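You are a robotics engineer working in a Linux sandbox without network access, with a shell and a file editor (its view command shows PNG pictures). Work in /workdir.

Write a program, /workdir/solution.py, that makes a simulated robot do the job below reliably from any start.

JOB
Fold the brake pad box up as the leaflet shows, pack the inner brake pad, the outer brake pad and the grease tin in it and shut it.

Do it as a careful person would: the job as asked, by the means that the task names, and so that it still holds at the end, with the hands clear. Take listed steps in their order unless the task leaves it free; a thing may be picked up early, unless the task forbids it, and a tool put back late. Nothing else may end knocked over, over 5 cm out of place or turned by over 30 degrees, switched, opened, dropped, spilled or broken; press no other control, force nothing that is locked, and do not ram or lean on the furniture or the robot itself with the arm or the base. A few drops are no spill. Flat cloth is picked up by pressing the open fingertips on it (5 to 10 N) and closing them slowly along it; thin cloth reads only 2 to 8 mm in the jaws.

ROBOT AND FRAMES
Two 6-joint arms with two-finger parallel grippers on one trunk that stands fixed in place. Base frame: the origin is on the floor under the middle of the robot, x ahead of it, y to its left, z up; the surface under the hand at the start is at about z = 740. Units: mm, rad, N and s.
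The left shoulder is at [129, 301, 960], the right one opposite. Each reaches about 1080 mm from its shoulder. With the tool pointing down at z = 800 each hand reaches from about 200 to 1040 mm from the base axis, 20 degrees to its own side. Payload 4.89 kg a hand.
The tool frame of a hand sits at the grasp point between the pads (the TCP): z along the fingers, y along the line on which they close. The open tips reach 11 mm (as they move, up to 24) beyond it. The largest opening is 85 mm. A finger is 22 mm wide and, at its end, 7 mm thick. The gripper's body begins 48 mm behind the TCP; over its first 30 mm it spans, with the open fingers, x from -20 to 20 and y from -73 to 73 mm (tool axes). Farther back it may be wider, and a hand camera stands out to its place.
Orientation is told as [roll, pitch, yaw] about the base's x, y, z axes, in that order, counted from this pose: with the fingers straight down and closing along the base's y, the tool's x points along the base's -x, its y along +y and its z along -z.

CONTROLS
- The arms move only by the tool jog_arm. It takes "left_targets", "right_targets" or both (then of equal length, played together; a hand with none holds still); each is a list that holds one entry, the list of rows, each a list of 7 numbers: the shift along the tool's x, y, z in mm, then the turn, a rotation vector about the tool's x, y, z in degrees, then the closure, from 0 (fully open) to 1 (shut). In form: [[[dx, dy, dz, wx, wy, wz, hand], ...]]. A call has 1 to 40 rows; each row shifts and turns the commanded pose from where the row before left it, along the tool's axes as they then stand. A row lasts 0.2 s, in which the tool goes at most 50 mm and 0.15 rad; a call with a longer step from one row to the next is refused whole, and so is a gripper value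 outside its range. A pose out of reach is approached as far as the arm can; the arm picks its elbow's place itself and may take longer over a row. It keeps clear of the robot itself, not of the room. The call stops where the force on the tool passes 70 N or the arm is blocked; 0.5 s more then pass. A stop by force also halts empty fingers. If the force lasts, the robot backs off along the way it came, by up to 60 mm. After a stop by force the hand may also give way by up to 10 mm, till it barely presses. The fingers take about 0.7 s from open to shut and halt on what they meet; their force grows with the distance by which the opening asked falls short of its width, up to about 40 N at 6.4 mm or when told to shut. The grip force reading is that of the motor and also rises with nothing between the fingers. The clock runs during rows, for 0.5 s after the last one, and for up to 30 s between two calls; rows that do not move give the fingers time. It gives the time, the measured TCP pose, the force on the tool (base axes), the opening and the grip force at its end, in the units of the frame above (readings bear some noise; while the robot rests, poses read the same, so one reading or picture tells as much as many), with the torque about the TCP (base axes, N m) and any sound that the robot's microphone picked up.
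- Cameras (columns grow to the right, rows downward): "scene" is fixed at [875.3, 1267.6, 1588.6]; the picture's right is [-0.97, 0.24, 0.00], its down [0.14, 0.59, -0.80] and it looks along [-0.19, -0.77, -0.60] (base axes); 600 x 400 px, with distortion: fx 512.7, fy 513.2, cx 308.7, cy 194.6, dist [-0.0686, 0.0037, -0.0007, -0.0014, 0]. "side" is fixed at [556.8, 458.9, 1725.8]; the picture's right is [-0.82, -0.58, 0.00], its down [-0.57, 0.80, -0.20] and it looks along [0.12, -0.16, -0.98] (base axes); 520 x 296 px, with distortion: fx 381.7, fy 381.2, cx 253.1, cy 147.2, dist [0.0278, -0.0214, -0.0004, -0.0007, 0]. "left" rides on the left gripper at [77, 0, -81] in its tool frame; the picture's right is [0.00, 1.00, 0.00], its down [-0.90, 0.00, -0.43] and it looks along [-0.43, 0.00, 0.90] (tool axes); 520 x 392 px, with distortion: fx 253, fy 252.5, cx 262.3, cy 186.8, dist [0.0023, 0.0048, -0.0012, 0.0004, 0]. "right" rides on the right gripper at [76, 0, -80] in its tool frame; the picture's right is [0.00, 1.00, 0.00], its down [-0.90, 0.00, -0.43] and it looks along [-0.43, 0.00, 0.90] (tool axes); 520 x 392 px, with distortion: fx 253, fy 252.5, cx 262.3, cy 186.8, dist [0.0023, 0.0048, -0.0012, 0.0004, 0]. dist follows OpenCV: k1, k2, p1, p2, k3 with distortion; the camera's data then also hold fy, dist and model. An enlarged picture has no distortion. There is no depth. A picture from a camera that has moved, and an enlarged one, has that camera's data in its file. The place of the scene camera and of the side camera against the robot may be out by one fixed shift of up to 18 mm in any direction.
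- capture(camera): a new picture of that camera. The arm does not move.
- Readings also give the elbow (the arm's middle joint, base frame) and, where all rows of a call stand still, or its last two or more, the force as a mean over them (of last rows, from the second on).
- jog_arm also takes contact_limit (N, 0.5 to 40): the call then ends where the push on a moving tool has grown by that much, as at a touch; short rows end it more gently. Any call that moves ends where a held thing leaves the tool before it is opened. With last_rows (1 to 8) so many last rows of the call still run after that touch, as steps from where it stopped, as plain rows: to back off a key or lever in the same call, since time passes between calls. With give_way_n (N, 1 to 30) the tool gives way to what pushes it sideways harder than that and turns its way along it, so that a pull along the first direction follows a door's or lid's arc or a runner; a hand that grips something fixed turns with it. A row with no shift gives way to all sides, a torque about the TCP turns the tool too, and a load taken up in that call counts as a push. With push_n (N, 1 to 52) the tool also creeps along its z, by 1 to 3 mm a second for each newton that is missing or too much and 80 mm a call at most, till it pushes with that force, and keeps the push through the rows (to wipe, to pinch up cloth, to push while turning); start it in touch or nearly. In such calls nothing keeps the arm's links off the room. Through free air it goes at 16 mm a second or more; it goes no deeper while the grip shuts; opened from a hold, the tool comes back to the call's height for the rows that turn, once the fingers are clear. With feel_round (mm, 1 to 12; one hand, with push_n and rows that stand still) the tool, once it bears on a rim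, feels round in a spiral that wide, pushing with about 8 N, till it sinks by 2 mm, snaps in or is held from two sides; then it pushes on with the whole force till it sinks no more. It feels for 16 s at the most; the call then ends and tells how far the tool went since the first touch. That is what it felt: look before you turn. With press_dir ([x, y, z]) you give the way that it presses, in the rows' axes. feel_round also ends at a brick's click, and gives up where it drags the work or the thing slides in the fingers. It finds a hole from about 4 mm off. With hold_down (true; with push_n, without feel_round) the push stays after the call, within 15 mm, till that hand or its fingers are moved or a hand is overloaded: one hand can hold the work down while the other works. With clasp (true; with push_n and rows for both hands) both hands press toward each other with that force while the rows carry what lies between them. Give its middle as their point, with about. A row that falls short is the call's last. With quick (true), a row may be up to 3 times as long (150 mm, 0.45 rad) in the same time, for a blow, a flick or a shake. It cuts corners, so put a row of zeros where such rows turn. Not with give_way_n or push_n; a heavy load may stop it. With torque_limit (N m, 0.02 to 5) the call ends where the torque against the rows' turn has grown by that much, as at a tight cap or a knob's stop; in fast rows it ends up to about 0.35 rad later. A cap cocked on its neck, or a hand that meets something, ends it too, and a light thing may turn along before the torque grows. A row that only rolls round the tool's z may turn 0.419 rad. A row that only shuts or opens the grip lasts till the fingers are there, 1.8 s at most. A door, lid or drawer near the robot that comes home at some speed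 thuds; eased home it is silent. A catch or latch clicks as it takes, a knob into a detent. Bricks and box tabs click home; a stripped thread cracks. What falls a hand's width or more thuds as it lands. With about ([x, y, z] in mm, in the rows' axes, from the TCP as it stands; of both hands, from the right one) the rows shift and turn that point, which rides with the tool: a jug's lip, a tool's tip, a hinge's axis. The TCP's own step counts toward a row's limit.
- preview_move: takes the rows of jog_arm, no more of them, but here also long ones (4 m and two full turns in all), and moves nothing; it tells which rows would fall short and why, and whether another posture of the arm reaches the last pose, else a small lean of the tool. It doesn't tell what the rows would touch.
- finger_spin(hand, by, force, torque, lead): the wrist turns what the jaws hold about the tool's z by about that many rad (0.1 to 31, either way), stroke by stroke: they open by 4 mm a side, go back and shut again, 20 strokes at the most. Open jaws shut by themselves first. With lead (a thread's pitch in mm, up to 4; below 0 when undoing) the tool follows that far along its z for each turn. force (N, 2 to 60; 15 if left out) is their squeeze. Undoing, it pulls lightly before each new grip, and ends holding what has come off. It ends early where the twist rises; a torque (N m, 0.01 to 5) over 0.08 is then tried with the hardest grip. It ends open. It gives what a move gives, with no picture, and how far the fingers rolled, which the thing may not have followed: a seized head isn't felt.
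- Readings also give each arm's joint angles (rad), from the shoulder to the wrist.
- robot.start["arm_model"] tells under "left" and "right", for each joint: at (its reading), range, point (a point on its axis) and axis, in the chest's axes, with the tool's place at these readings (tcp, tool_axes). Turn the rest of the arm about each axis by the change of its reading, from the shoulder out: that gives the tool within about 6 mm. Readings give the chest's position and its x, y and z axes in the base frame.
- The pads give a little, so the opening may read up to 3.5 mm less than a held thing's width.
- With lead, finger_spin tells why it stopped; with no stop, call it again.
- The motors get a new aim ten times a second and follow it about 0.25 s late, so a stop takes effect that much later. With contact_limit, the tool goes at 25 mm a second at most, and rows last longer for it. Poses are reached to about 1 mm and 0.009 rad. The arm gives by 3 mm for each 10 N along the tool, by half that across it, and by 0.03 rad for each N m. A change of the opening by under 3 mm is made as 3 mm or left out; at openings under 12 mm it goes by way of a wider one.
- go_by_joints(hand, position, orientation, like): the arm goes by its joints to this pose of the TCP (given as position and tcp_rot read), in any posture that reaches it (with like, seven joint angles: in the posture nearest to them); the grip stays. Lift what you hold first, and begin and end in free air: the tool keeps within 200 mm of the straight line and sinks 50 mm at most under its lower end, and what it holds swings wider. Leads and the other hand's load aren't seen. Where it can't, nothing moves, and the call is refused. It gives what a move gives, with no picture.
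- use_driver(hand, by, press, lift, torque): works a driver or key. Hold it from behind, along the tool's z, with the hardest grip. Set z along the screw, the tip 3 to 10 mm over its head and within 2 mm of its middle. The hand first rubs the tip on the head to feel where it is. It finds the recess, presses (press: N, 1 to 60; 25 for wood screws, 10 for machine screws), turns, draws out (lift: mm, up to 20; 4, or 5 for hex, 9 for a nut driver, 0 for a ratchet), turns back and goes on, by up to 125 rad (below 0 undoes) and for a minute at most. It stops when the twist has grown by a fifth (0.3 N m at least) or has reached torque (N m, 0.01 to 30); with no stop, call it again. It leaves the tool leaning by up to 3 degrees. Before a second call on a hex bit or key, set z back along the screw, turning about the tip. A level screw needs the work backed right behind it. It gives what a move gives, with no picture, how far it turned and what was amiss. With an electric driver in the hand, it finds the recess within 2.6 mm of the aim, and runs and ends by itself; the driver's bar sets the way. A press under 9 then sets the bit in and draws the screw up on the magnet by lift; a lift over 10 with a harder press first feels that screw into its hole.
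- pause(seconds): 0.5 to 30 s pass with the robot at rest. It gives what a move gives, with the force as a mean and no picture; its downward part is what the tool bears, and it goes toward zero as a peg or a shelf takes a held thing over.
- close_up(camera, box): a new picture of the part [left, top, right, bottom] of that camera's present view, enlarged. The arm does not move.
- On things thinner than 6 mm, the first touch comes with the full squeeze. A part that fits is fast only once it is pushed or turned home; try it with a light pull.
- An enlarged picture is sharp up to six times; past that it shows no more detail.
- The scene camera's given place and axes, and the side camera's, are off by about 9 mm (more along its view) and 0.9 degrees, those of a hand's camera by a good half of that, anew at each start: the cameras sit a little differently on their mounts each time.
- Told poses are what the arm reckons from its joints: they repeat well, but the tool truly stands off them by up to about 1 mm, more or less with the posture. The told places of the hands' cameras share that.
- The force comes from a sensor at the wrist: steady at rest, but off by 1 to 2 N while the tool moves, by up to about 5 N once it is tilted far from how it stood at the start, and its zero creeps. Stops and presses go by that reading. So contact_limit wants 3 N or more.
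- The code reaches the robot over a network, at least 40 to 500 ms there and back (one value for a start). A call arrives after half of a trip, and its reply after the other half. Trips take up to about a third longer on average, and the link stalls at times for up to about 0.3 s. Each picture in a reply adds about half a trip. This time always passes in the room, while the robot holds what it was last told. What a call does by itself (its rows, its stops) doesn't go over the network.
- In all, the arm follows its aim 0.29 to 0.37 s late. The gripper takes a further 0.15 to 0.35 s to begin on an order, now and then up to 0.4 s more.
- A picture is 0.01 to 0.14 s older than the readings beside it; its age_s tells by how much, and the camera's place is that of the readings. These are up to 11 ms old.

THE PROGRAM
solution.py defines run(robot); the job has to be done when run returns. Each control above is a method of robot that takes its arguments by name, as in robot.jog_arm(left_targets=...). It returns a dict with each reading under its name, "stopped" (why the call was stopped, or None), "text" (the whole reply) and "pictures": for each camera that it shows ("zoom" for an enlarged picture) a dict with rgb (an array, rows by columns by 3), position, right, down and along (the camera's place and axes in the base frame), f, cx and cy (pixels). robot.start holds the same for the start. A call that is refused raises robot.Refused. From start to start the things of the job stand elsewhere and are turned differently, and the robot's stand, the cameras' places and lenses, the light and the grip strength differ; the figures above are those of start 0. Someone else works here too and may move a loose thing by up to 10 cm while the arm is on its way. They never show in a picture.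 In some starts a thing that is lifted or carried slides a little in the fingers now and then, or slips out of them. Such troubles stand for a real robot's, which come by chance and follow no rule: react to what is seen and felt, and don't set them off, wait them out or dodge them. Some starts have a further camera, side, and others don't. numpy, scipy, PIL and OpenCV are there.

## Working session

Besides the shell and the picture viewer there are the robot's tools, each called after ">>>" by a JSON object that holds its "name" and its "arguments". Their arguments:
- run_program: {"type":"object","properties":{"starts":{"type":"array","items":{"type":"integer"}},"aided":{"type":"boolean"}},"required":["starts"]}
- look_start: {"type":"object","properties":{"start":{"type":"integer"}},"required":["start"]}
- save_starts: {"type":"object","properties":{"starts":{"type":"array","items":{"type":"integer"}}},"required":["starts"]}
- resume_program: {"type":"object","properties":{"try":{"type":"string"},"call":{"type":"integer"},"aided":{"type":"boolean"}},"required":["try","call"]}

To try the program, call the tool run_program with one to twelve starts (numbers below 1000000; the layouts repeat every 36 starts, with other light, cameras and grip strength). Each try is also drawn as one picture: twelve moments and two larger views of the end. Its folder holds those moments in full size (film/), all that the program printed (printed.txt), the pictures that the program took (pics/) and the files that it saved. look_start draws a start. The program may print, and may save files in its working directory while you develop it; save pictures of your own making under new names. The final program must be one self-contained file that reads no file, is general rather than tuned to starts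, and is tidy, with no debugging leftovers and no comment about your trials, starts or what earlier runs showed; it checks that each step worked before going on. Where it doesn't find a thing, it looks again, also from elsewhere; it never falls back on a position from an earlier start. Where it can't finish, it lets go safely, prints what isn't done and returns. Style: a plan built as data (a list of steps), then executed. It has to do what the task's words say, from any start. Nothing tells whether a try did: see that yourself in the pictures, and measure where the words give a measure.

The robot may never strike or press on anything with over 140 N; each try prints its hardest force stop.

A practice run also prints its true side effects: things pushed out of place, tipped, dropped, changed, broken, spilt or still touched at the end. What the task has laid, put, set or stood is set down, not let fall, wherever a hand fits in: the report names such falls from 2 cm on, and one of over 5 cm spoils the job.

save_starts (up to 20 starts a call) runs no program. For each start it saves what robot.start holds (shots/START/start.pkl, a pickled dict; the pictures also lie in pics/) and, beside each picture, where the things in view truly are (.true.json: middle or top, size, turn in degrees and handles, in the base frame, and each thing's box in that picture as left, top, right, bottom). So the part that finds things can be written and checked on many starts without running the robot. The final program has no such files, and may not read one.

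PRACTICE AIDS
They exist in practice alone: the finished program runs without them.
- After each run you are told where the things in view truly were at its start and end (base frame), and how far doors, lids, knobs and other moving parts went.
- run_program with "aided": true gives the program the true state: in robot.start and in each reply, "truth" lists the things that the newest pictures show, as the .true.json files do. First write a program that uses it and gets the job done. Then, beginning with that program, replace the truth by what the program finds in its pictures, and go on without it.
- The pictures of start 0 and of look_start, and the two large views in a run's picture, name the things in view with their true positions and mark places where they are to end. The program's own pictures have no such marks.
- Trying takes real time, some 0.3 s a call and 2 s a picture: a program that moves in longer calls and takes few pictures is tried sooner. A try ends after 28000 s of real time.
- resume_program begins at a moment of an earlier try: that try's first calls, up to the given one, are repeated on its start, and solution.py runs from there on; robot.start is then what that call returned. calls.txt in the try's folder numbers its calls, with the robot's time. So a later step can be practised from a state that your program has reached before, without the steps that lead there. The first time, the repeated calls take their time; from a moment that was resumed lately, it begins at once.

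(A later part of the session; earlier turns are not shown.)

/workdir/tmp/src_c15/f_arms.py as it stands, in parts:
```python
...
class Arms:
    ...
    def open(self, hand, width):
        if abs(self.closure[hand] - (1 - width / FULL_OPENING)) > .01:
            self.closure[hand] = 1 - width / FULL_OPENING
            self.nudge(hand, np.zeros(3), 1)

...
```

>>> {"name": "run_program", "arguments": {"starts": [212,213,214,215,216,217,218,219,220,221,222,223]}}

```text
start 212: the program ran to its end; ended at 1454 s after 544 calls; force stops 0; side effects: none; picture: runs/112_start212/film.png
truly, at the start (base frame, mm): brake pad box middle [798.0, 515.0, 741.0], turned 113.0 degrees; inner brake pad middle [981.0, 362.0, 749.0], turned -27.0 degrees; brake pad box inside top [797.0, 515.0, 743.0], turned 113.0 degrees; outer brake pad middle [881.0, 279.0, 749.0], turned 110.0 degrees; grease tin middle [692.0, 257.0, 749.0], turned 99.0 degrees; brake pad box right lid wing middle [584.0, 537.0, 741.0], turned to 0.0 degrees (shut 90.0, open 0.0); brake pad box lid flap middle [547.0, 409.0, 741.0], turned to 0.0 degrees (shut 90.0, open 0.0); brake pad box right back ear middle [667.0, 582.0, 741.0], turned to 0.0 degrees (shut 90.0, open 0.0); brake pad box lid middle [627.0, 443.0, 741.0], turned to -0.0 degrees (shut 90.0, open 0.0); brake pad box back wall middle [710.0, 478.0, 741.0], turned to -0.0 degrees (shut 90.0, open 0.0); brake pad box right side middle [754.0, 619.0, 741.0], turned to 0.0 degrees (shut 90.0, open 0.0); brake pad box left lid wing middle [664.0, 347.0, 741.0], turned to 0.0 degrees (shut 90.0, open 0.0); box leaflet middle [913.0, 53.0, 873.0], turned -137.0 degrees; brake pad box left back ear middle [754.0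, 374.0, 741.0], turned to 0.0 degrees (shut 90.0, open 0.0); brake pad box right front ear middle [844.0, 657.0, 741.0], turned to -0.0 degrees (shut 90.0, open 0.0)
truly, at the end (base frame, mm): brake pad box middle [626.0, 187.0, 741.0], turned 104.0 degrees; inner brake pad middle [635.0, 138.0, 752.0], turned -167.0 degrees; brake pad box inside top [624.0, 186.0, 743.0], turned 104.0 degrees; outer brake pad middle [613.0, 233.0, 752.0], turned -166.0 degrees; grease tin middle [624.0, 183.0, 752.0], turned 112.0 degrees; brake pad box right back ear middle [542.0, 235.0, 762.0], turned to 89.4 degrees (shut 90.0, open 0.0); brake pad box right lid wing middle [602.0, 269.0, 767.0], turned to 93.5 degrees (shut 90.0, open 0.0); brake pad box right side middle [605.0, 276.0, 763.0], turned to 90.9 degrees (shut 90.0, open 0.0)
truly, parts that move: brake pad box right lid wing turns from 90 (shut) to 0 (open) degrees: 0 at the start, 0 to 172 on the way, 93.5 at the end; brake pad box lid flap turns from 90 (shut) to 0 (open) degrees: 0 at the start, 0 to 95.8 on the way, 86 at the end; brake pad box right back ear turns from 90 (shut) to 0 (open) degrees: 0 at the start, -78.9 to 157 on the way, 89.4 at the end; brake pad box lid turns from 90 (shut) to 0 (open) degrees: -0 at the start, -0.3 to 93.5 on the way, 93.5 at the end; brake pad box back wall turns from 90 (shut) to 0 (open) degrees: -0 at the start, -0.3 to 90.6 on the way, 87.1 at the end; brake pad box right side turns from 90 (shut) to 0 (open) degrees: 0 at the start, 0 to 160.9 on the way, 90.9 at the end; brake pad box left lid wing turns from 90 (shut) to 0 (open) degrees: 0 at the start, 0 to 172 on the way, 93.6 at the end; brake pad box left back ear turns from 90 (shut) to 0 (open) degrees: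 0 at the start, -78.9 to 156.8 on the way, 89.4 at the end
The box is folded, packed and shut.

start 213: the program ran to its end; ended at 1371 s after 480 calls; force stops 0; side effects: none; picture: runs/112_start213/film.png
truly, at the start (base frame, mm): brake pad box middle [690.0, 229.0, 741.0], turned 125.0 degrees; inner brake pad middle [1073.0, 364.0, 749.0], turned 99.0 degrees; brake pad box inside top [689.0, 228.0, 743.0], turned 125.0 degrees; outer brake pad middle [893.0, 171.0, 749.0], turned 74.0 degrees; grease tin middle [773.0, 56.0, 749.0], turned 12.0 degrees; brake pad box left lid wing middle [594.0, 36.0, 741.0], turned to 0.0 degrees (shut 90.0, open 0.0); brake pad box lid flap middle [467.0, 74.0, 741.0], turned to 0.0 degrees (shut 90.0, open 0.0); brake pad box lid middle [537.0, 123.0, 741.0], turned to 0.0 degrees (shut 90.0, open 0.0); brake pad box left back ear middle [677.0, 82.0, 741.0], turned to 0.0 degrees (shut 90.0, open 0.0); brake pad box back wall middle [612.0, 174.0, 741.0], turned to -0.0 degrees (shut 90.0, open 0.0); brake pad box right back ear middle [548.0, 267.0, 741.0], turned to 0.0 degrees (shut 90.0, open 0.0); brake pad box right side middle [625.0, 322.0, 741.0], turned to 0.0 degrees (shut 90.0, open 0.0); brake pad box right lid wing middle [476.0, 206.0, 741.0], turned to 0.0 degrees (shut 90.0, open 0.0); brake pad box left side middle [755.0, 136.0, 741.0], turned to 0.0 degrees (shut 90.0, open 0.0); brake pad box right front ear middle [706.0, 378.0, 741.0], turned to -0.0 degrees (shut 90.0, open 0.0); brake pad box front wall middle [769.0, 284.0, 741.0], turned to -0.0 degrees (shut 90.0, open 0.0)
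truly, at the end (base frame, mm): brake pad box middle [705.0, 254.0, 741.0], turned 169.0 degrees; inner brake pad middle [751.0, 246.0, 752.0], turned 80.0 degrees; brake pad box inside top [705.0, 253.0, 743.0], turned 169.0 degrees; outer brake pad middle [655.0, 259.0, 752.0], turned 78.0 degrees; grease tin middle [701.0, 255.0, 752.0], turned 2.0 degrees
truly, parts that move: brake pad box left lid wing turns from 90 (shut) to 0 (open) degrees: 0 at the start, 0 to 172 on the way, 93.7 at the end; brake pad box lid flap turns from 90 (shut) to 0 (open) degrees: 0 at the start, 0 to 96.1 on the way, 86.2 at the end; brake pad box lid turns from 90 (shut) to 0 (open) degrees: 0 at the start, -0.2 to 93.3 on the way, 93.3 at the end; brake pad box left back ear turns from 90 (shut) to 0 (open) degrees: 0 at the start, -78.9 to 158.7 on the way, 89.4 at the end; brake pad box back wall turns from 90 (shut) to 0 (open) degrees: -0 at the start, -0.3 to 90.6 on the way, 87.1 at the end; brake pad box right back ear turns from 90 (shut) to 0 (open) degrees: 0 at the start, -78.9 to 155.6 on the way, 89.4 at the end; brake pad box right side turns from 90 (shut) to 0 (open) degrees: 0 at the start, 0 to 160.8 on the way, 90.8 at the end; brake pad box right lid wing turns from 90 (shut) to 0 (open) degrees: 0 at the start, 0 to 172 on the way, 94.6 at the end
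The box is folded, packed and shut.

start 214: the program ran to its end; ended at 1294 s after 499 calls; force stops 0; side effects: none; picture: runs/112_start214/film.png
truly, at the start (base frame, mm): brake pad box middle [720.0, 325.0, 741.0], turned 162.0 degrees; inner brake pad middle [944.0, 258.0, 749.0], turned -70.0 degrees; brake pad box inside top [720.0, 324.0, 743.0], turned 162.0 degrees; outer brake pad middle [880.0, 174.0, 749.0], turned -32.0 degrees; grease tin middle [693.0, -26.0, 749.0], turned -109.0 degrees; brake pad box right side middle [613.0, 361.0, 741.0], turned to 0.0 degrees (shut 90.0, open 0.0); brake pad box right back ear middle [583.0, 271.0, 741.0], turned to 0.0 degrees (shut 90.0, open 0.0); brake pad box right front ear middle [644.0, 454.0, 741.0], turned to -0.0 degrees (shut 90.0, open 0.0); brake pad box lid flap middle [634.0, 67.0, 741.0], turned to 0.0 degrees (shut 90.0, open 0.0); brake pad box back wall middle [690.0, 234.0, 741.0], turned to -0.0 degrees (shut 90.0, open 0.0); brake pad box front wall middle [750.0, 416.0, 741.0], turned to -0.0 degrees (shut 90.0, open 0.0); brake pad box right lid wing middle [562.0, 178.0, 741.0], turned to 0.0 degrees (shut 90.0, open 0.0); brake pad box wall top middle [758.0, 440.0, 741.0], turned to -0.0 degrees (shut 90.0, open 0.0); brake pad box inner wall middle [766.0, 463.0, 741.0], turned to 0.0 degrees (shut 90.0, open 0.0); brake pad box lid middle [661.0, 148.0, 741.0], turned to 0.0 degrees (shut 90.0, open 0.0); brake pad box left lid wing middle [758.0, 113.0, 741.0], turned to 0.0 degrees (shut 90.0, open 0.0)
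truly, at the end (base frame, mm): brake pad box middle [573.0, 170.0, 741.0], turned 164.0 degrees; inner brake pad middle [620.0, 153.0, 752.0], turned -104.0 degrees; brake pad box inside top [572.0, 169.0, 743.0], turned 164.0 degrees; outer brake pad middle [525.0, 181.0, 752.0], turned -107.0 degrees; grease tin middle [573.0, 166.0, 752.0], turned -95.0 degrees; brake pad box right front ear middle [530.0, 256.0, 763.0], turned to 89.5 degrees (shut 90.0, open 0.0); brake pad box wall top middle [592.0, 239.0, 785.0], turned to 88.5 degrees (shut 90.0, open 0.0); brake pad box right side middle [485.0, 195.0, 763.0], turned to 90.3 degrees (shut 90.0, open 0.0); brake pad box right lid wing middle [489.0, 189.0, 767.0], turned to 93.6 degrees (shut 90.0, open 0.0)
truly, parts that move: brake pad box right side turns from 90 (shut) to 0 (open) degrees: 0 at the start, 0 to 160.1 on the way, 90.3 at the end; brake pad box right back ear turns from 90 (shut) to 0 (open) degrees: 0 at the start, -76.7 to 156.3 on the way, 89.4 at the end; brake pad box right front ear turns from 90 (shut) to 0 (open) degrees: -0 at the start, -76.8 to 158.2 on the way, 89.5 at the end; brake pad box lid flap turns from 90 (shut) to 0 (open) degrees: 0 at the start, 0 to 95.6 on the way, 85.6 at the end; brake pad box back wall turns from 90 (shut) to 0 (open) degrees: -0 at the start, -0.3 to 90.6 on the way, 87.1 at the end; brake pad box front wall turns from 90 (shut) to 0 (open) degrees: -0 at the start, -0.1 to 90.6 on the way, 89.3 at the end; brake pad box right lid wing turns from 90 (shut) to 0 (open) degrees: 0 at the start, 0 to 172 on the way, 93.6 at the end; brake pad box wall top turns from 90 (shut) to 0 (open) degrees: -0 at the start, -0 to 98.8 on the way, 88.5 at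 the end
The box is folded, packed and shut.

start 215: the program ran to its end; ended at 1377 s after 512 calls; force stops 0; side effects: none; picture: runs/112_start215/film.png
truly, at the start (base frame, mm): brake pad box middle [614.0, 292.0, 741.0], turned -52.0 degrees; inner brake pad middle [1013.0, 371.0, 749.0], turned -110.0 degrees; brake pad box inside top [616.0, 293.0, 743.0], turned -52.0 degrees; outer brake pad middle [565.0, 5.0, 749.0], turned 127.0 degrees; grease tin middle [712.0, 121.0, 749.0], turned 111.0 degrees; brake pad box left front ear middle [468.0, 321.0, 741.0], turned to -0.0 degrees (shut 90.0, open 0.0); brake pad box left side middle [545.0, 381.0, 741.0], turned to 0.0 degrees (shut 90.0, open 0.0); brake pad box left back ear middle [620.0, 439.0, 741.0], turned to 0.0 degrees (shut 90.0, open 0.0); brake pad box front wall middle [539.0, 233.0, 741.0], turned to -0.0 degrees (shut 90.0, open 0.0); brake pad box wall top middle [519.0, 218.0, 741.0], turned to -0.0 degrees (shut 90.0, open 0.0); brake pad box inner wall middle [500.0, 203.0, 741.0], turned to 0.0 degrees (shut 90.0, open 0.0); brake pad box back wall middle [690.0, 351.0, 741.0], turned to -0.0 degrees (shut 90.0, open 0.0); brake pad box right front ear middle [606.0, 143.0, 741.0], turned to -0.0 degrees (shut 90.0, open 0.0); brake pad box left lid wing middle [701.0, 489.0, 741.0], turned to 0.0 degrees (shut 90.0, open 0.0); brake pad box right side middle [684.0, 202.0, 741.0], turned to 0.0 degrees (shut 90.0, open 0.0); brake pad box lid middle [762.0, 406.0, 741.0], turned to 0.0 degrees (shut 90.0, open 0.0)
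truly, at the end (base frame, mm): brake pad box middle [584.0, 210.0, 741.0], turned -53.0 degrees; inner brake pad middle [557.0, 250.0, 752.0], turned -143.0 degrees; brake pad box inside top [585.0, 211.0, 743.0], turned -53.0 degrees; outer brake pad middle [611.0, 170.0, 752.0], turned 37.0 degrees; grease tin middle [584.0, 209.0, 752.0], turned 118.0 degrees; brake pad box left side middle [528.0, 282.0, 763.0], turned to 91.4 degrees (shut 90.0, open 0.0); brake pad box left lid wing middle [535.0, 281.0, 766.0], turned to 94.4 degrees (shut 90.0, open 0.0); brake pad box left front ear middle [489.0, 217.0, 762.0], turned to 89.6 degrees (shut 90.0, open 0.0); brake pad box left back ear middle [599.0, 306.0, 762.0], turned to 89.4 degrees (shut 90.0, open 0.0)
truly, parts that move: brake pad box left front ear turns from 90 (shut) to 0 (open) degrees: -0 at the start, -78.9 to 158 on the way, 89.6 at the end; brake pad box left side turns from 90 (shut) to 0 (open) degrees: 0 at the start, 0 to 161 on the way, 91.4 at the end; brake pad box left back ear turns from 90 (shut) to 0 (open) degrees: 0 at the start, -78.9 to 157.4 on the way, 89.4 at the end; brake pad box front wall turns from 90 (shut) to 0 (open) degrees: -0 at the start, -0.1 to 90.6 on the way, 89.3 at the end; brake pad box wall top turns from 90 (shut) to 0 (open) degrees: -0 at the start, -0 to 98.9 on the way, 88.3 at the end; brake pad box inner wall turns from 90 (shut) to 0 (open) degrees: 0 at the start, 0 to 97.8 on the way, 90.8 at the end; brake pad box back wall turns from 90 (shut) to 0 (open) degrees: -0 at the start, -0.3 to 90.6 on the way, 87.2 at the end; brake pad box right front ear turns from 90 (shut) to 0 (open) degrees: -0 at the start, -78.9 to 156.3 on the way, 89.6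 at the end
shut the lid and tuck in its flap: stopped in row 18 (left hand): the force on the tool changed by as much as was asked; the commanded pose now lies on the row's line, as far along as the tool got
The box is folded, packed and shut.

start 216: the program ran to its end; ended at 1254 s after 496 calls; force stops 0; side effects: none; picture: runs/112_start216/film.png
truly, at the start (base frame, mm): brake pad box middle [580.0, 357.0, 741.0], turned 125.0 degrees; inner brake pad middle [867.0, 470.0, 749.0], turned -142.0 degrees; brake pad box inside top [579.0, 356.0, 743.0], turned 125.0 degrees; outer brake pad middle [796.0, 250.0, 749.0], turned 107.0 degrees; grease tin middle [669.0, 193.0, 749.0], turned 86.0 degrees; brake pad box right side middle [515.0, 449.0, 741.0], turned to 0.0 degrees (shut 90.0, open 0.0); brake pad box right front ear middle [595.0, 505.0, 741.0], turned to -0.0 degrees (shut 90.0, open 0.0); brake pad box right back ear middle [438.0, 395.0, 741.0], turned to 0.0 degrees (shut 90.0, open 0.0); brake pad box left lid wing middle [485.0, 164.0, 741.0], turned to 0.0 degrees (shut 90.0, open 0.0); brake pad box left back ear middle [567.0, 210.0, 741.0], turned to 0.0 degrees (shut 90.0, open 0.0); brake pad box front wall middle [659.0, 412.0, 741.0], turned to -0.0 degrees (shut 90.0, open 0.0); brake pad box wall top middle [679.0, 426.0, 741.0], turned to -0.0 degrees (shut 90.0, open 0.0); brake pad box right lid wing middle [366.0, 333.0, 741.0], turned to 0.0 degrees (shut 90.0, open 0.0); brake pad box back wall middle [502.0, 302.0, 741.0], turned to -0.0 degrees (shut 90.0, open 0.0); brake pad box inner wall middle [699.0, 440.0, 741.0], turned to 0.0 degrees (shut 90.0, open 0.0); brake pad box left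 side middle [645.0, 264.0, 741.0], turned to 0.0 degrees (shut 90.0, open 0.0)
truly, at the end (base frame, mm): brake pad box middle [622.0, 226.0, 741.0], turned 109.0 degrees; inner brake pad middle [638.0, 179.0, 752.0], turned -162.0 degrees; brake pad box inside top [621.0, 226.0, 743.0], turned 109.0 degrees; outer brake pad middle [604.0, 272.0, 752.0], turned 19.0 degrees; grease tin middle [621.0, 227.0, 752.0], turned 75.0 degrees; brake pad box right back ear middle [533.0, 266.0, 763.0], turned to 89.3 degrees (shut 90.0, open 0.0); brake pad box right lid wing middle [590.0, 306.0, 769.0], turned to 95.3 degrees (shut 90.0, open 0.0); brake pad box right side middle [592.0, 313.0, 763.0], turned to 89.8 degrees (shut 90.0, open 0.0)
truly, parts that move: brake pad box right side turns from 90 (shut) to 0 (open) degrees: 0 at the start, 0 to 160.9 on the way, 89.8 at the end; brake pad box right front ear turns from 90 (shut) to 0 (open) degrees: -0 at the start, -78.9 to 154.8 on the way, 89.5 at the end; brake pad box right back ear turns from 90 (shut) to 0 (open) degrees: 0 at the start, -78.9 to 156.7 on the way, 89.3 at the end; brake pad box left lid wing turns from 90 (shut) to 0 (open) degrees: 0 at the start, 0 to 172 on the way, 94.3 at the end; brake pad box left back ear turns from 90 (shut) to 0 (open) degrees: 0 at the start, -78.9 to 157.7 on the way, 89.4 at the end; brake pad box front wall turns from 90 (shut) to 0 (open) degrees: -0 at the start, -0.1 to 90.6 on the way, 89.3 at the end; brake pad box wall top turns from 90 (shut) to 0 (open) degrees: -0 at the start, -0 to 98.7 on the way, 91 at the end; brake pad box right lid wing turns from 90 (shut) to 0 (open) degrees: 0 at the start, 0 to 172 on the way, 95.3 at the end
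The box is folded, packed and shut.

start 217: the program ran to its end; ended at 1222 s after 516 calls; force stops 0; side effects: none; picture: runs/112_start217/film.png
truly, at the start (base frame, mm): brake pad box middle [713.0, 437.0, 741.0], turned 129.0 degrees; inner brake pad middle [930.0, 314.0, 749.0], turned -122.0 degrees; brake pad box inside top [712.0, 436.0, 743.0], turned 129.0 degrees; outer brake pad middle [779.0, 231.0, 749.0], turned 35.0 degrees; grease tin middle [715.0, 106.0, 749.0], turned 31.0 degrees; brake pad box right back ear middle [568.0, 465.0, 741.0], turned to 0.0 degrees (shut 90.0, open 0.0); brake pad box right lid wing middle [501.0, 399.0, 741.0], turned to 0.0 degrees (shut 90.0, open 0.0); brake pad box right side middle [643.0, 525.0, 741.0], turned to 0.0 degrees (shut 90.0, open 0.0); brake pad box back wall middle [639.0, 377.0, 741.0], turned to -0.0 degrees (shut 90.0, open 0.0); brake pad box lid middle [568.0, 320.0, 741.0], turned to 0.0 degrees (shut 90.0, open 0.0); brake pad box lid flap middle [501.0, 266.0, 741.0], turned to 0.0 degrees (shut 90.0, open 0.0); brake pad box right front ear middle [719.0, 586.0, 741.0], turned to -0.0 degrees (shut 90.0, open 0.0); brake pad box front wall middle [788.0, 497.0, 741.0], turned to -0.0 degrees (shut 90.0, open 0.0); brake pad box left back ear middle [710.0, 289.0, 741.0], turned to 0.0 degrees (shut 90.0, open 0.0); brake pad box left lid wing middle [630.0, 238.0, 741.0], turned to 0.0 degrees (shut 90.0, open 0.0); box leaflet middle [871.0, 25.0, 873.0], turned -135.0 degrees
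truly, at the end (base frame, mm): brake pad box middle [590.0, 212.0, 741.0], turned 125.0 degrees; inner brake pad middle [617.0, 169.0, 752.0], turned -145.0 degrees; brake pad box inside top [589.0, 211.0, 743.0], turned 125.0 degrees; outer brake pad middle [560.0, 248.0, 752.0], turned 35.0 degrees; grease tin middle [590.0, 208.0, 752.0], turned 34.0 degrees; brake pad box right lid wing middle [537.0, 279.0, 767.0], turned to 95.0 degrees (shut 90.0, open 0.0); brake pad box right side middle [538.0, 287.0, 763.0], turned to 90.7 degrees (shut 90.0, open 0.0); brake pad box right back ear middle [494.0, 226.0, 763.0], turned to 89.4 degrees (shut 90.0, open 0.0); brake pad box right front ear middle [611.0, 305.0, 763.0], turned to 89.6 degrees (shut 90.0, open 0.0); brake pad box lid middle [584.0, 208.0, 783.0], turned to 93.7 degrees (shut 90.0, open 0.0)
truly, parts that move: brake pad box right back ear turns from 90 (shut) to 0 (open) degrees: 0 at the start, -78.9 to 155.7 on the way, 89.4 at the end; brake pad box right lid wing turns from 90 (shut) to 0 (open) degrees: 0 at the start, 0 to 172 on the way, 95 at the end; brake pad box right side turns from 90 (shut) to 0 (open) degrees: 0 at the start, 0 to 160.9 on the way, 90.7 at the end; brake pad box back wall turns from 90 (shut) to 0 (open) degrees: -0 at the start, -0.3 to 90.6 on the way, 87.1 at the end; brake pad box lid turns from 90 (shut) to 0 (open) degrees: 0 at the start, -0.2 to 93.7 on the way, 93.7 at the end; brake pad box lid flap turns from 90 (shut) to 0 (open) degrees: 0 at the start, 0 to 95.9 on the way, 85.8 at the end; brake pad box right front ear turns from 90 (shut) to 0 (open) degrees: -0 at the start, -78.9 to 156.1 on the way, 89.6 at the end; brake pad box front wall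 turns from 90 (shut) to 0 (open) degrees: -0 at the start, -0.1 to 90.6 on the way, 89.3 at the end
The box is folded, packed and shut.

start 218: the program ran to its end; ended at 1558 s after 597 calls; force stops 0; side effects: none; picture: runs/112_start218/film.png
truly, at the start (base frame, mm): brake pad box middle [721.0, 379.0, 741.0], turned 106.0 degrees; inner brake pad middle [1062.0, 388.0, 749.0], turned -43.0 degrees; brake pad box inside top [720.0, 378.0, 743.0], turned 106.0 degrees; outer brake pad middle [833.0, 136.0, 749.0], turned 174.0 degrees; grease tin middle [697.0, 88.0, 749.0], turned -129.0 degrees; brake pad box right back ear middle [599.0, 460.0, 741.0], turned to 0.0 degrees (shut 90.0, open 0.0); brake pad box right lid wing middle [511.0, 425.0, 741.0], turned to 0.0 degrees (shut 90.0, open 0.0); brake pad box right side middle [690.0, 487.0, 741.0], turned to 0.0 degrees (shut 90.0, open 0.0); brake pad box back wall middle [630.0, 352.0, 741.0], turned to -0.0 degrees (shut 90.0, open 0.0); brake pad box lid middle [543.0, 327.0, 741.0], turned to -0.0 degrees (shut 90.0, open 0.0); brake pad box right front ear middle [784.0, 515.0, 741.0], turned to -0.0 degrees (shut 90.0, open 0.0); brake pad box lid flap middle [460.0, 302.0, 741.0], turned to 0.0 degrees (shut 90.0, open 0.0); brake pad box left lid wing middle [569.0, 227.0, 741.0], turned to 0.0 degrees (shut 90.0, open 0.0); brake pad box left back ear middle [662.0, 244.0, 741.0], turned to 0.0 degrees (shut 90.0, open 0.0); brake pad box front wall middle [813.0, 405.0, 741.0], turned to -0.0 degrees (shut 90.0, open 0.0); brake pad box wall top middle [837.0, 412.0, 741.0], turned to -0.0 degrees (shut 90.0, open 0.0)
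truly, at the end (base frame, mm): brake pad box middle [480.0, 134.0, 741.0], turned 101.0 degrees; inner brake pad middle [489.0, 86.0, 752.0], turned 13.0 degrees; brake pad box inside top [479.0, 134.0, 743.0], turned 101.0 degrees; outer brake pad middle [470.0, 182.0, 752.0], turned -169.0 degrees; grease tin middle [478.0, 135.0, 752.0], turned -120.0 degrees; brake pad box right side middle [463.0, 224.0, 763.0], turned to 91.0 degrees (shut 90.0, open 0.0); brake pad box right lid wing middle [459.0, 218.0, 765.0], turned to 92.5 degrees (shut 90.0, open 0.0); brake pad box right back ear middle [398.0, 187.0, 762.0], turned to 89.4 degrees (shut 90.0, open 0.0); brake pad box right front ear middle [538.0, 210.0, 762.0], turned to 89.6 degrees (shut 90.0, open 0.0)
truly, parts that move: brake pad box right back ear turns from 90 (shut) to 0 (open) degrees: 0 at the start, -78.9 to 156.7 on the way, 89.4 at the end; brake pad box right lid wing turns from 90 (shut) to 0 (open) degrees: 0 at the start, 0 to 172 on the way, 92.5 at the end; brake pad box right side turns from 90 (shut) to 0 (open) degrees: 0 at the start, 0 to 161 on the way, 91 at the end; brake pad box back wall turns from 90 (shut) to 0 (open) degrees: -0 at the start, -0.3 to 90.6 on the way, 87.3 at the end; brake pad box lid turns from 90 (shut) to 0 (open) degrees: -0 at the start, -0.3 to 95.2 on the way, 95.2 at the end; brake pad box right front ear turns from 90 (shut) to 0 (open) degrees: -0 at the start, -78.9 to 157 on the way, 89.6 at the end; brake pad box lid flap turns from 90 (shut) to 0 (open) degrees: 0 at the start, 0 to 95.1 on the way, 84.3 at the end; brake pad box left lid wing turns from 90 (shut) to 0 (open) degrees: 0 at the start, 0 to 172 on the way, 95.8 at the end
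make sure of room for shutting: the grease tin isn't in the jaws
pack the outer brake pad: the box isn't seen where it should be
The box is folded, packed and shut.

start 219: the program ran to its end; ended at 1336 s after 473 calls; force stops 0; side effects: none; picture: runs/112_start219/film.png
truly, at the start (base frame, mm): brake pad box middle [717.0, 27.0, 741.0], turned -20.0 degrees; inner brake pad middle [1055.0, 321.0, 749.0], turned 82.0 degrees; brake pad box inside top [718.0, 29.0, 743.0], turned -20.0 degrees; outer brake pad middle [957.0, 83.0, 749.0], turned -155.0 degrees; grease tin middle [804.0, -214.0, 749.0], turned 82.0 degrees; brake pad box left back ear middle [644.0, 155.0, 741.0], turned to 0.0 degrees (shut 90.0, open 0.0); brake pad box left front ear middle [577.0, -26.0, 741.0], turned to -0.0 degrees (shut 90.0, open 0.0); brake pad box inner wall middle [667.0, -109.0, 741.0], turned to 0.0 degrees (shut 90.0, open 0.0); brake pad box left lid wing middle [685.0, 240.0, 741.0], turned to 0.0 degrees (shut 90.0, open 0.0); brake pad box left side middle [611.0, 66.0, 741.0], turned to 0.0 degrees (shut 90.0, open 0.0); brake pad box wall top middle [675.0, -86.0, 741.0], turned to -0.0 degrees (shut 90.0, open 0.0); brake pad box front wall middle [684.0, -63.0, 741.0], turned to -0.0 degrees (shut 90.0, open 0.0); brake pad box back wall middle [750.0, 117.0, 741.0], turned to -0.0 degrees (shut 90.0, open 0.0); brake pad box lid middle [781.0, 202.0, 741.0], turned to 0.0 degrees (shut 90.0, open 0.0); brake pad box right front ear middle [789.0, -104.0, 741.0], turned to -0.0 degrees (shut 90.0, open 0.0); brake pad box lid flap middle [811.0, 283.0, 741.0], turned to 0.0 degrees (shut 90.0, open 0.0)
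truly, at the end (base frame, mm): brake pad box middle [636.0, -36.0, 741.0], turned -24.0 degrees; inner brake pad middle [594.0, -12.0, 752.0], turned 65.0 degrees; brake pad box inside top [637.0, -34.0, 743.0], turned -24.0 degrees; outer brake pad middle [684.0, -52.0, 752.0], turned -112.0 degrees; grease tin middle [634.0, -33.0, 752.0], turned 88.0 degrees
truly, parts that move: brake pad box left back ear turns from 90 (shut) to 0 (open) degrees: 0 at the start, -78.9 to 157.4 on the way, 89.5 at the end; brake pad box left front ear turns from 90 (shut) to 0 (open) degrees: -0 at the start, -78.9 to 156.4 on the way, 89.6 at the end; brake pad box inner wall turns from 90 (shut) to 0 (open) degrees: 0 at the start, 0 to 99.6 on the way, 91.2 at the end; brake pad box left lid wing turns from 90 (shut) to 0 (open) degrees: 0 at the start, 0 to 172 on the way, 94.8 at the end; brake pad box left side turns from 90 (shut) to 0 (open) degrees: 0 at the start, 0 to 160.9 on the way, 91.4 at the end; brake pad box wall top turns from 90 (shut) to 0 (open) degrees: -0 at the start, -0 to 98.8 on the way, 87.9 at the end; brake pad box front wall turns from 90 (shut) to 0 (open) degrees: -0 at the start, -0 to 90.7 on the way, 89.3 at the end; brake pad box back wall turns from 90 (shut) to 0 (open) degrees: -0 at the start, -0.3 to 90.6 on the way, 89.2 at the end
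The box is folded, packed and shut.

start 220: the program ran to its end; ended at 1210 s after 450 calls; force stops 0; side effects: none; picture: runs/112_start220/film.png
truly, at the start (base frame, mm): brake pad box middle [597.0, 137.0, 741.0], turned -7.0 degrees; inner brake pad middle [951.0, 353.0, 749.0], turned 51.0 degrees; brake pad box inside top [597.0, 138.0, 743.0], turned -7.0 degrees; outer brake pad middle [870.0, 158.0, 749.0], turned 98.0 degrees; grease tin middle [806.0, 88.0, 749.0], turned 138.0 degrees; brake pad box left lid wing middle [519.0, 338.0, 741.0], turned to 0.0 degrees (shut 90.0, open 0.0); brake pad box inner wall middle [578.0, -7.0, 741.0], turned to 0.0 degrees (shut 90.0, open 0.0); brake pad box wall top middle [581.0, 17.0, 741.0], turned to -0.0 degrees (shut 90.0, open 0.0); brake pad box lid flap middle [632.0, 407.0, 741.0], turned to 0.0 degrees (shut 90.0, open 0.0); brake pad box front wall middle [585.0, 42.0, 741.0], turned to -0.0 degrees (shut 90.0, open 0.0); brake pad box lid middle [621.0, 321.0, 741.0], turned to 0.0 degrees (shut 90.0, open 0.0); brake pad box left front ear middle [472.0, 54.0, 741.0], turned to -0.0 degrees (shut 90.0, open 0.0); brake pad box left back ear middle [497.0, 246.0, 741.0], turned to 0.0 degrees (shut 90.0, open 0.0); brake pad box right front ear middle [696.0, 25.0, 741.0], turned to -0.0 degrees (shut 90.0, open 0.0); brake pad box back wall middle [609.0, 232.0, 741.0], turned to -0.0 degrees (shut 90.0, open 0.0); brake pad box right lid wing middle [724.0, 311.0, 741.0], turned to 0.0 degrees (shut 90.0, open 0.0)
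truly, at the end (base frame, mm): brake pad box middle [565.0, 42.0, 741.0], turned -10.0 degrees; inner brake pad middle [518.0, 55.0, 752.0], turned 79.0 degrees; brake pad box inside top [565.0, 44.0, 743.0], turned -10.0 degrees; outer brake pad middle [613.0, 37.0, 752.0], turned 81.0 degrees; grease tin middle [564.0, 46.0, 752.0], turned 128.0 degrees
truly, parts that move: brake pad box left lid wing turns from 90 (shut) to 0 (open) degrees: 0 at the start, 0 to 172 on the way, 94.2 at the end; brake pad box inner wall turns from 90 (shut) to 0 (open) degrees: 0 at the start, 0 to 100 on the way, 90.5 at the end; brake pad box wall top turns from 90 (shut) to 0 (open) degrees: -0 at the start, -0 to 99 on the way, 88.6 at the end; brake pad box lid flap turns from 90 (shut) to 0 (open) degrees: 0 at the start, 0 to 94.9 on the way, 84.3 at the end; brake pad box front wall turns from 90 (shut) to 0 (open) degrees: -0 at the start, -0.1 to 90.7 on the way, 89.3 at the end; brake pad box lid turns from 90 (shut) to 0 (open) degrees: 0 at the start, -0.2 to 95.2 on the way, 95.2 at the end; brake pad box left front ear turns from 90 (shut) to 0 (open) degrees: -0 at the start, -78.9 to 155.2 on the way, 89.6 at the end; brake pad box left back ear turns from 90 (shut) to 0 (open) degrees: 0 at the start, -78.9 to 156.6 on the way, 89.4 at the end
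The box is folded, packed and shut.

start 221: the program ran to its end; ended at 1305 s after 517 calls; force stops 0; side effects: none; picture: runs/112_start221/film.png
truly, at the start (base frame, mm): brake pad box middle [679.0, -114.0, 741.0], turned 95.0 degrees; inner brake pad middle [1067.0, -221.0, 749.0], turned -16.0 degrees; brake pad box inside top [677.0, -115.0, 743.0], turned 95.0 degrees; outer brake pad middle [831.0, -358.0, 749.0], turned 57.0 degrees; grease tin middle [668.0, -373.0, 749.0], turned 80.0 degrees; box leaflet middle [727.0, -534.0, 873.0], turned 180.0 degrees; brake pad box right back ear middle [575.0, -10.0, 741.0], turned to 0.0 degrees (shut 90.0, open 0.0); brake pad box right lid wing middle [482.0, -27.0, 741.0], turned to 0.0 degrees (shut 90.0, open 0.0); brake pad box right side middle [670.0, -2.0, 741.0], turned to 0.0 degrees (shut 90.0, open 0.0); brake pad box left back ear middle [593.0, -235.0, 741.0], turned to 0.0 degrees (shut 90.0, open 0.0); brake pad box left lid wing middle [499.0, -232.0, 741.0], turned to 0.0 degrees (shut 90.0, open 0.0); brake pad box left side middle [688.0, -227.0, 741.0], turned to 0.0 degrees (shut 90.0, open 0.0); brake pad box back wall middle [583.0, -122.0, 741.0], turned to -0.0 degrees (shut 90.0, open 0.0); brake pad box right front ear middle [767.0, 6.0, 741.0], turned to -0.0 degrees (shut 90.0, open 0.0); brake pad box lid middle [493.0, -129.0, 741.0], turned to 0.0 degrees (shut 90.0, open 0.0); brake pad box lid flap middle [407.0, -136.0, 741.0], turned to 0.0 degrees (shut 90.0, open 0.0)
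truly, at the end (base frame, mm): brake pad box middle [659.0, -123.0, 741.0], turned 120.0 degrees; inner brake pad middle [681.0, -167.0, 752.0], turned 29.0 degrees; brake pad box inside top [658.0, -123.0, 743.0], turned 120.0 degrees; outer brake pad middle [633.0, -82.0, 752.0], turned 29.0 degrees; grease tin middle [657.0, -125.0, 752.0], turned 80.0 degrees
truly, parts that move: brake pad box right back ear turns from 90 (shut) to 0 (open) degrees: 0 at the start, -78.9 to 157 on the way, 89.4 at the end; brake pad box right lid wing turns from 90 (shut) to 0 (open) degrees: 0 at the start, 0 to 172 on the way, 95 at the end; brake pad box right side turns from 90 (shut) to 0 (open) degrees: 0 at the start, -0.2 to 161 on the way, 91.4 at the end; brake pad box left back ear turns from 90 (shut) to 0 (open) degrees: 0 at the start, -78.9 to 155.7 on the way, 89.4 at the end; brake pad box left lid wing turns from 90 (shut) to 0 (open) degrees: 0 at the start, 0 to 172 on the way, 96 at the end; brake pad box left side turns from 90 (shut) to 0 (open) degrees: 0 at the start, 0 to 161.1 on the way, 90.4 at the end; brake pad box back wall turns from 90 (shut) to 0 (open) degrees: -0 at the start, -0.3 to 90.6 on the way, 87 at the end; brake pad box right front ear turns from 90 (shut) to 0 (open) degrees: -0 at the start, -78.9 to 157.1 on the way, 89.6 at the end
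pack the outer brake pad: the outer brake pad isn't in the jaws
The box is folded, packed and shut.

start 222: the program ran to its end; ended at 1396 s after 502 calls; force stops 0; side effects: none; picture: runs/112_start222/film.png
truly, at the start (base frame, mm): brake pad box middle [650.0, -99.0, 741.0], turned -81.0 degrees; inner brake pad middle [996.0, -307.0, 749.0], turned 31.0 degrees; brake pad box inside top [652.0, -98.0, 743.0], turned -81.0 degrees; outer brake pad middle [835.0, -263.0, 749.0], turned 79.0 degrees; grease tin middle [492.0, -323.0, 749.0], turned 84.0 degrees; brake pad box left side middle [632.0, 13.0, 741.0], turned to 0.0 degrees (shut 90.0, open 0.0); brake pad box left front ear middle [535.0, -3.0, 741.0], turned to -0.0 degrees (shut 90.0, open 0.0); brake pad box left back ear middle [726.0, 28.0, 741.0], turned to 0.0 degrees (shut 90.0, open 0.0); box leaflet middle [727.0, -484.0, 873.0], turned 180.0 degrees; brake pad box front wall middle [556.0, -114.0, 741.0], turned to -0.0 degrees (shut 90.0, open 0.0); brake pad box left lid wing middle [820.0, 34.0, 741.0], turned to 0.0 degrees (shut 90.0, open 0.0); brake pad box wall top middle [531.0, -118.0, 741.0], turned to -0.0 degrees (shut 90.0, open 0.0); brake pad box back wall middle [745.0, -83.0, 741.0], turned to -0.0 degrees (shut 90.0, open 0.0); brake pad box inner wall middle [507.0, -122.0, 741.0], turned to 0.0 degrees (shut 90.0, open 0.0); brake pad box right front ear middle [572.0, -226.0, 741.0], turned to -0.0 degrees (shut 90.0, open 0.0); brake pad box right side middle [669.0, -210.0, 741.0], turned to 0.0 degrees (shut 90.0, open 0.0)
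truly, at the end (base frame, mm): brake pad box middle [498.0, -91.0, 741.0], turned -83.0 degrees; inner brake pad middle [495.0, -41.0, 752.0], turned 7.0 degrees; brake pad box inside top [500.0, -91.0, 743.0], turned -83.0 degrees; outer brake pad middle [510.0, -139.0, 752.0], turned 6.0 degrees; grease tin middle [502.0, -90.0, 752.0], turned 92.0 degrees; brake pad box right front ear middle [436.0, -164.0, 763.0], turned to 89.6 degrees (shut 90.0, open 0.0); brake pad box right side middle [510.0, -181.0, 763.0], turned to 90.9 degrees (shut 90.0, open 0.0); brake pad box right lid wing middle [514.0, -175.0, 766.0], turned to 95.3 degrees (shut 90.0, open 0.0); brake pad box wall top middle [428.0, -100.0, 785.0], turned to 88.8 degrees (shut 90.0, open 0.0); brake pad box front wall middle [424.0, -101.0, 763.0], turned to 89.3 degrees (shut 90.0, open 0.0); brake pad box inner wall middle [432.0, -100.0, 764.0], turned to 90.3 degrees (shut 90.0, open 0.0); brake pad box lid flap middle [436.0, -99.0, 763.0], turned to 85.1 degrees (shut 90.0, open 0.0); brake pad box lid middle [505.0, -90.0, 782.0], turned to 94.5 degrees (shut 90.0, open 0.0)
truly, parts that move: brake pad box left side turns from 90 (shut) to 0 (open) degrees: 0 at the start, 0 to 161.1 on the way, 91.5 at the end; brake pad box left front ear turns from 90 (shut) to 0 (open) degrees: -0 at the start, -78.9 to 157.4 on the way, 89.6 at the end; brake pad box left back ear turns from 90 (shut) to 0 (open) degrees: 0 at the start, -78.9 to 157.1 on the way, 89.4 at the end; brake pad box front wall turns from 90 (shut) to 0 (open) degrees: -0 at the start, -0.1 to 90.6 on the way, 89.3 at the end; brake pad box left lid wing turns from 90 (shut) to 0 (open) degrees: 0 at the start, 0 to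 172 on the way, 96.1 at the end; brake pad box wall top turns from 90 (shut) to 0 (open) degrees: -0 at the start, -0 to 99.1 on the way, 88.8 at the end; brake pad box back wall turns from 90 (shut) to 0 (open) degrees: -0 at the start, -0.3 to 90.6 on the way, 87.2 at the end; brake pad box inner wall turns from 90 (shut) to 0 (open) degrees: 0 at the start, 0 to 98.7 on the way, 90.3 at the end
The box is folded, packed and shut.

start 223: the program ran to its end; ended at 1213 s after 489 calls; force stops 0; side effects: none; picture: runs/112_start223/film.png
truly, at the start (base frame, mm): brake pad box middle [718.0, 286.0, 741.0], turned 132.0 degrees; inner brake pad middle [1065.0, 336.0, 749.0], turned -15.0 degrees; brake pad box inside top [717.0, 285.0, 743.0], turned 132.0 degrees; outer brake pad middle [941.0, 270.0, 749.0], turned -30.0 degrees; grease tin middle [790.0, 78.0, 749.0], turned -129.0 degrees; brake pad box right side middle [642.0, 370.0, 741.0], turned to 0.0 degrees (shut 90.0, open 0.0); brake pad box right back ear middle [572.0, 306.0, 741.0], turned to 0.0 degrees (shut 90.0, open 0.0); brake pad box left lid wing middle [647.0, 83.0, 741.0], turned to 0.0 degrees (shut 90.0, open 0.0); brake pad box lid flap middle [516.0, 104.0, 741.0], turned to 0.0 degrees (shut 90.0, open 0.0); brake pad box right front ear middle [715.0, 435.0, 741.0], turned to -0.0 degrees (shut 90.0, open 0.0); brake pad box right lid wing middle [509.0, 236.0, 741.0], turned to 0.0 degrees (shut 90.0, open 0.0); brake pad box back wall middle [647.0, 222.0, 741.0], turned to -0.0 degrees (shut 90.0, open 0.0); brake pad box lid middle [580.0, 161.0, 741.0], turned to 0.0 degrees (shut 90.0, open 0.0); brake pad box front wall middle [789.0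, 350.0, 741.0], turned to -0.0 degrees (shut 90.0, open 0.0); brake pad box left back ear middle [723.0, 138.0, 741.0], turned to 0.0 degrees (shut 90.0, open 0.0); brake pad box wall top middle [808.0, 367.0, 741.0], turned to -0.0 degrees (shut 90.0, open 0.0)
truly, at the end (base frame, mm): brake pad box middle [622.0, 169.0, 741.0], turned 131.0 degrees; inner brake pad middle [652.0, 132.0, 752.0], turned 41.0 degrees; brake pad box inside top [621.0, 168.0, 743.0], turned 131.0 degrees; outer brake pad middle [586.0, 204.0, 752.0], turned 41.0 degrees; grease tin middle [617.0, 169.0, 752.0], turned -117.0 degrees; brake pad box right side middle [562.0, 237.0, 763.0], turned to 90.2 degrees (shut 90.0, open 0.0); brake pad box right lid wing middle [562.0, 230.0, 767.0], turned to 96.1 degrees (shut 90.0, open 0.0)
truly, parts that move: brake pad box right side turns from 90 (shut) to 0 (open) degrees: 0 at the start, 0 to 161 on the way, 90.2 at the end; brake pad box right back ear turns from 90 (shut) to 0 (open) degrees: 0 at the start, -78.9 to 156.5 on the way, 89.4 at the end; brake pad box left lid wing turns from 90 (shut) to 0 (open) degrees: 0 at the start, 0 to 172 on the way, 96 at the end; brake pad box lid flap turns from 90 (shut) to 0 (open) degrees: 0 at the start, 0 to 95.8 on the way, 85.9 at the end; brake pad box right front ear turns from 90 (shut) to 0 (open) degrees: -0 at the start, -78.9 to 156.5 on the way, 89.5 at the end; brake pad box right lid wing turns from 90 (shut) to 0 (open) degrees: 0 at the start, 0 to 172 on the way, 96.1 at the end; brake pad box back wall turns from 90 (shut) to 0 (open) degrees: -0 at the start, -0.3 to 90.6 on the way, 87.1 at the end; brake pad box lid turns from 90 (shut) to 0 (open) degrees: 0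 at the start, -0.2 to 93.6 on the way, 93.6 at the end
The box is folded, packed and shut.
```

```bash
cd /workdir; md5sum solution.py; wc solution.py; ls runs | tail -15; ls runs/112_start215 runs/112_start215/film
```

```text
20ad98752d5cd479961ef840403c8cb3  solution.py
  2083  13172 104178 solution.py
108_start211
110_start75
111_start206
112_start212
112_start213
112_start214
112_start215
112_start216
112_start217
112_start218
112_start219
112_start220
112_start221
112_start222
112_start223
runs/112_start215:
calls.txt
film
film.png
pics
printed.txt
solution.py

runs/112_start215/film:
00_0s.png
01_45s.png
02_94s.png
03_140s.png
04_214s.png
05_299s.png
06_472s.png
07_655s.png
08_823s.png
09_969s.png
10_1197s.png
11_1377s.png
```

View /workdir/runs/112_start215/film.png

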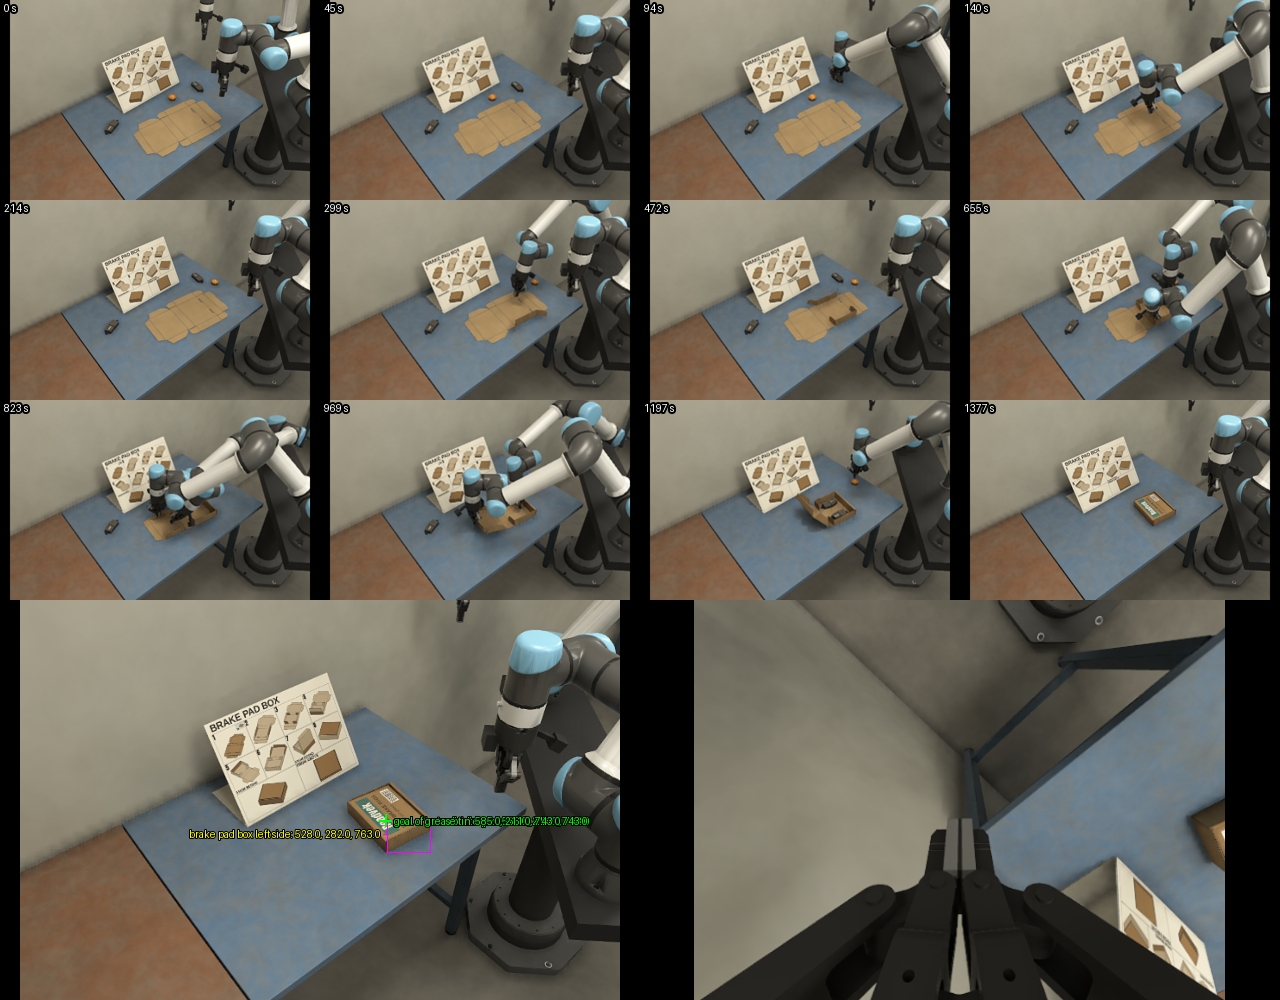

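```bash
cd /workdir; python3 - <<'E'
from PIL import Image, ImageDraw
import glob, numpy as np
ims=[]
for s in range(212,224):
    f=sorted(glob.glob(f'runs/112_start{s}/film/*.png'))[-1]
    im=Image.open(f).convert('RGB'); print(s,f,im.size)
    ims.append((s,im))
W=Image.new('RGB',(4*400,3*300))
for i,(s,im) in enumerate(ims):
    w,h=im.size
    t=im.resize((400,int(400*h/w)))
    W.paste(t,(i%4*400,i//4*300)); ImageDraw.Draw(W).text((i%4*400+4,i//4*300+4),str(s),fill='yellow')
W.save('tmp/ends112.png')
E
cat runs/112_start215/printed.txt
```

```text
212 runs/112_start212/film/11_1454s.png (640, 400)
213 runs/112_start213/film/11_1371s.png (640, 400)
214 runs/112_start214/film/11_1294s.png (640, 400)
215 runs/112_start215/film/11_1377s.png (640, 400)
216 runs/112_start216/film/11_1254s.png (640, 400)
217 runs/112_start217/film/11_1222s.png (640, 400)
218 runs/112_start218/film/11_1558s.png (640, 400)
219 runs/112_start219/film/11_1336s.png (640, 400)
220 runs/112_start220/film/11_1210s.png (640, 400)
221 runs/112_start221/film/11_1305s.png (640, 400)
222 runs/112_start222/film/11_1396s.png (640, 400)
223 runs/112_start223/film/11_1213s.png (640, 400)
shut the lid and tuck in its flap: stopped in row 18 (left hand): the force on the tool changed by as much as was asked; the commanded pose now lies on the row's line, as far along as the tool got
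The box is folded, packed and shut.
```

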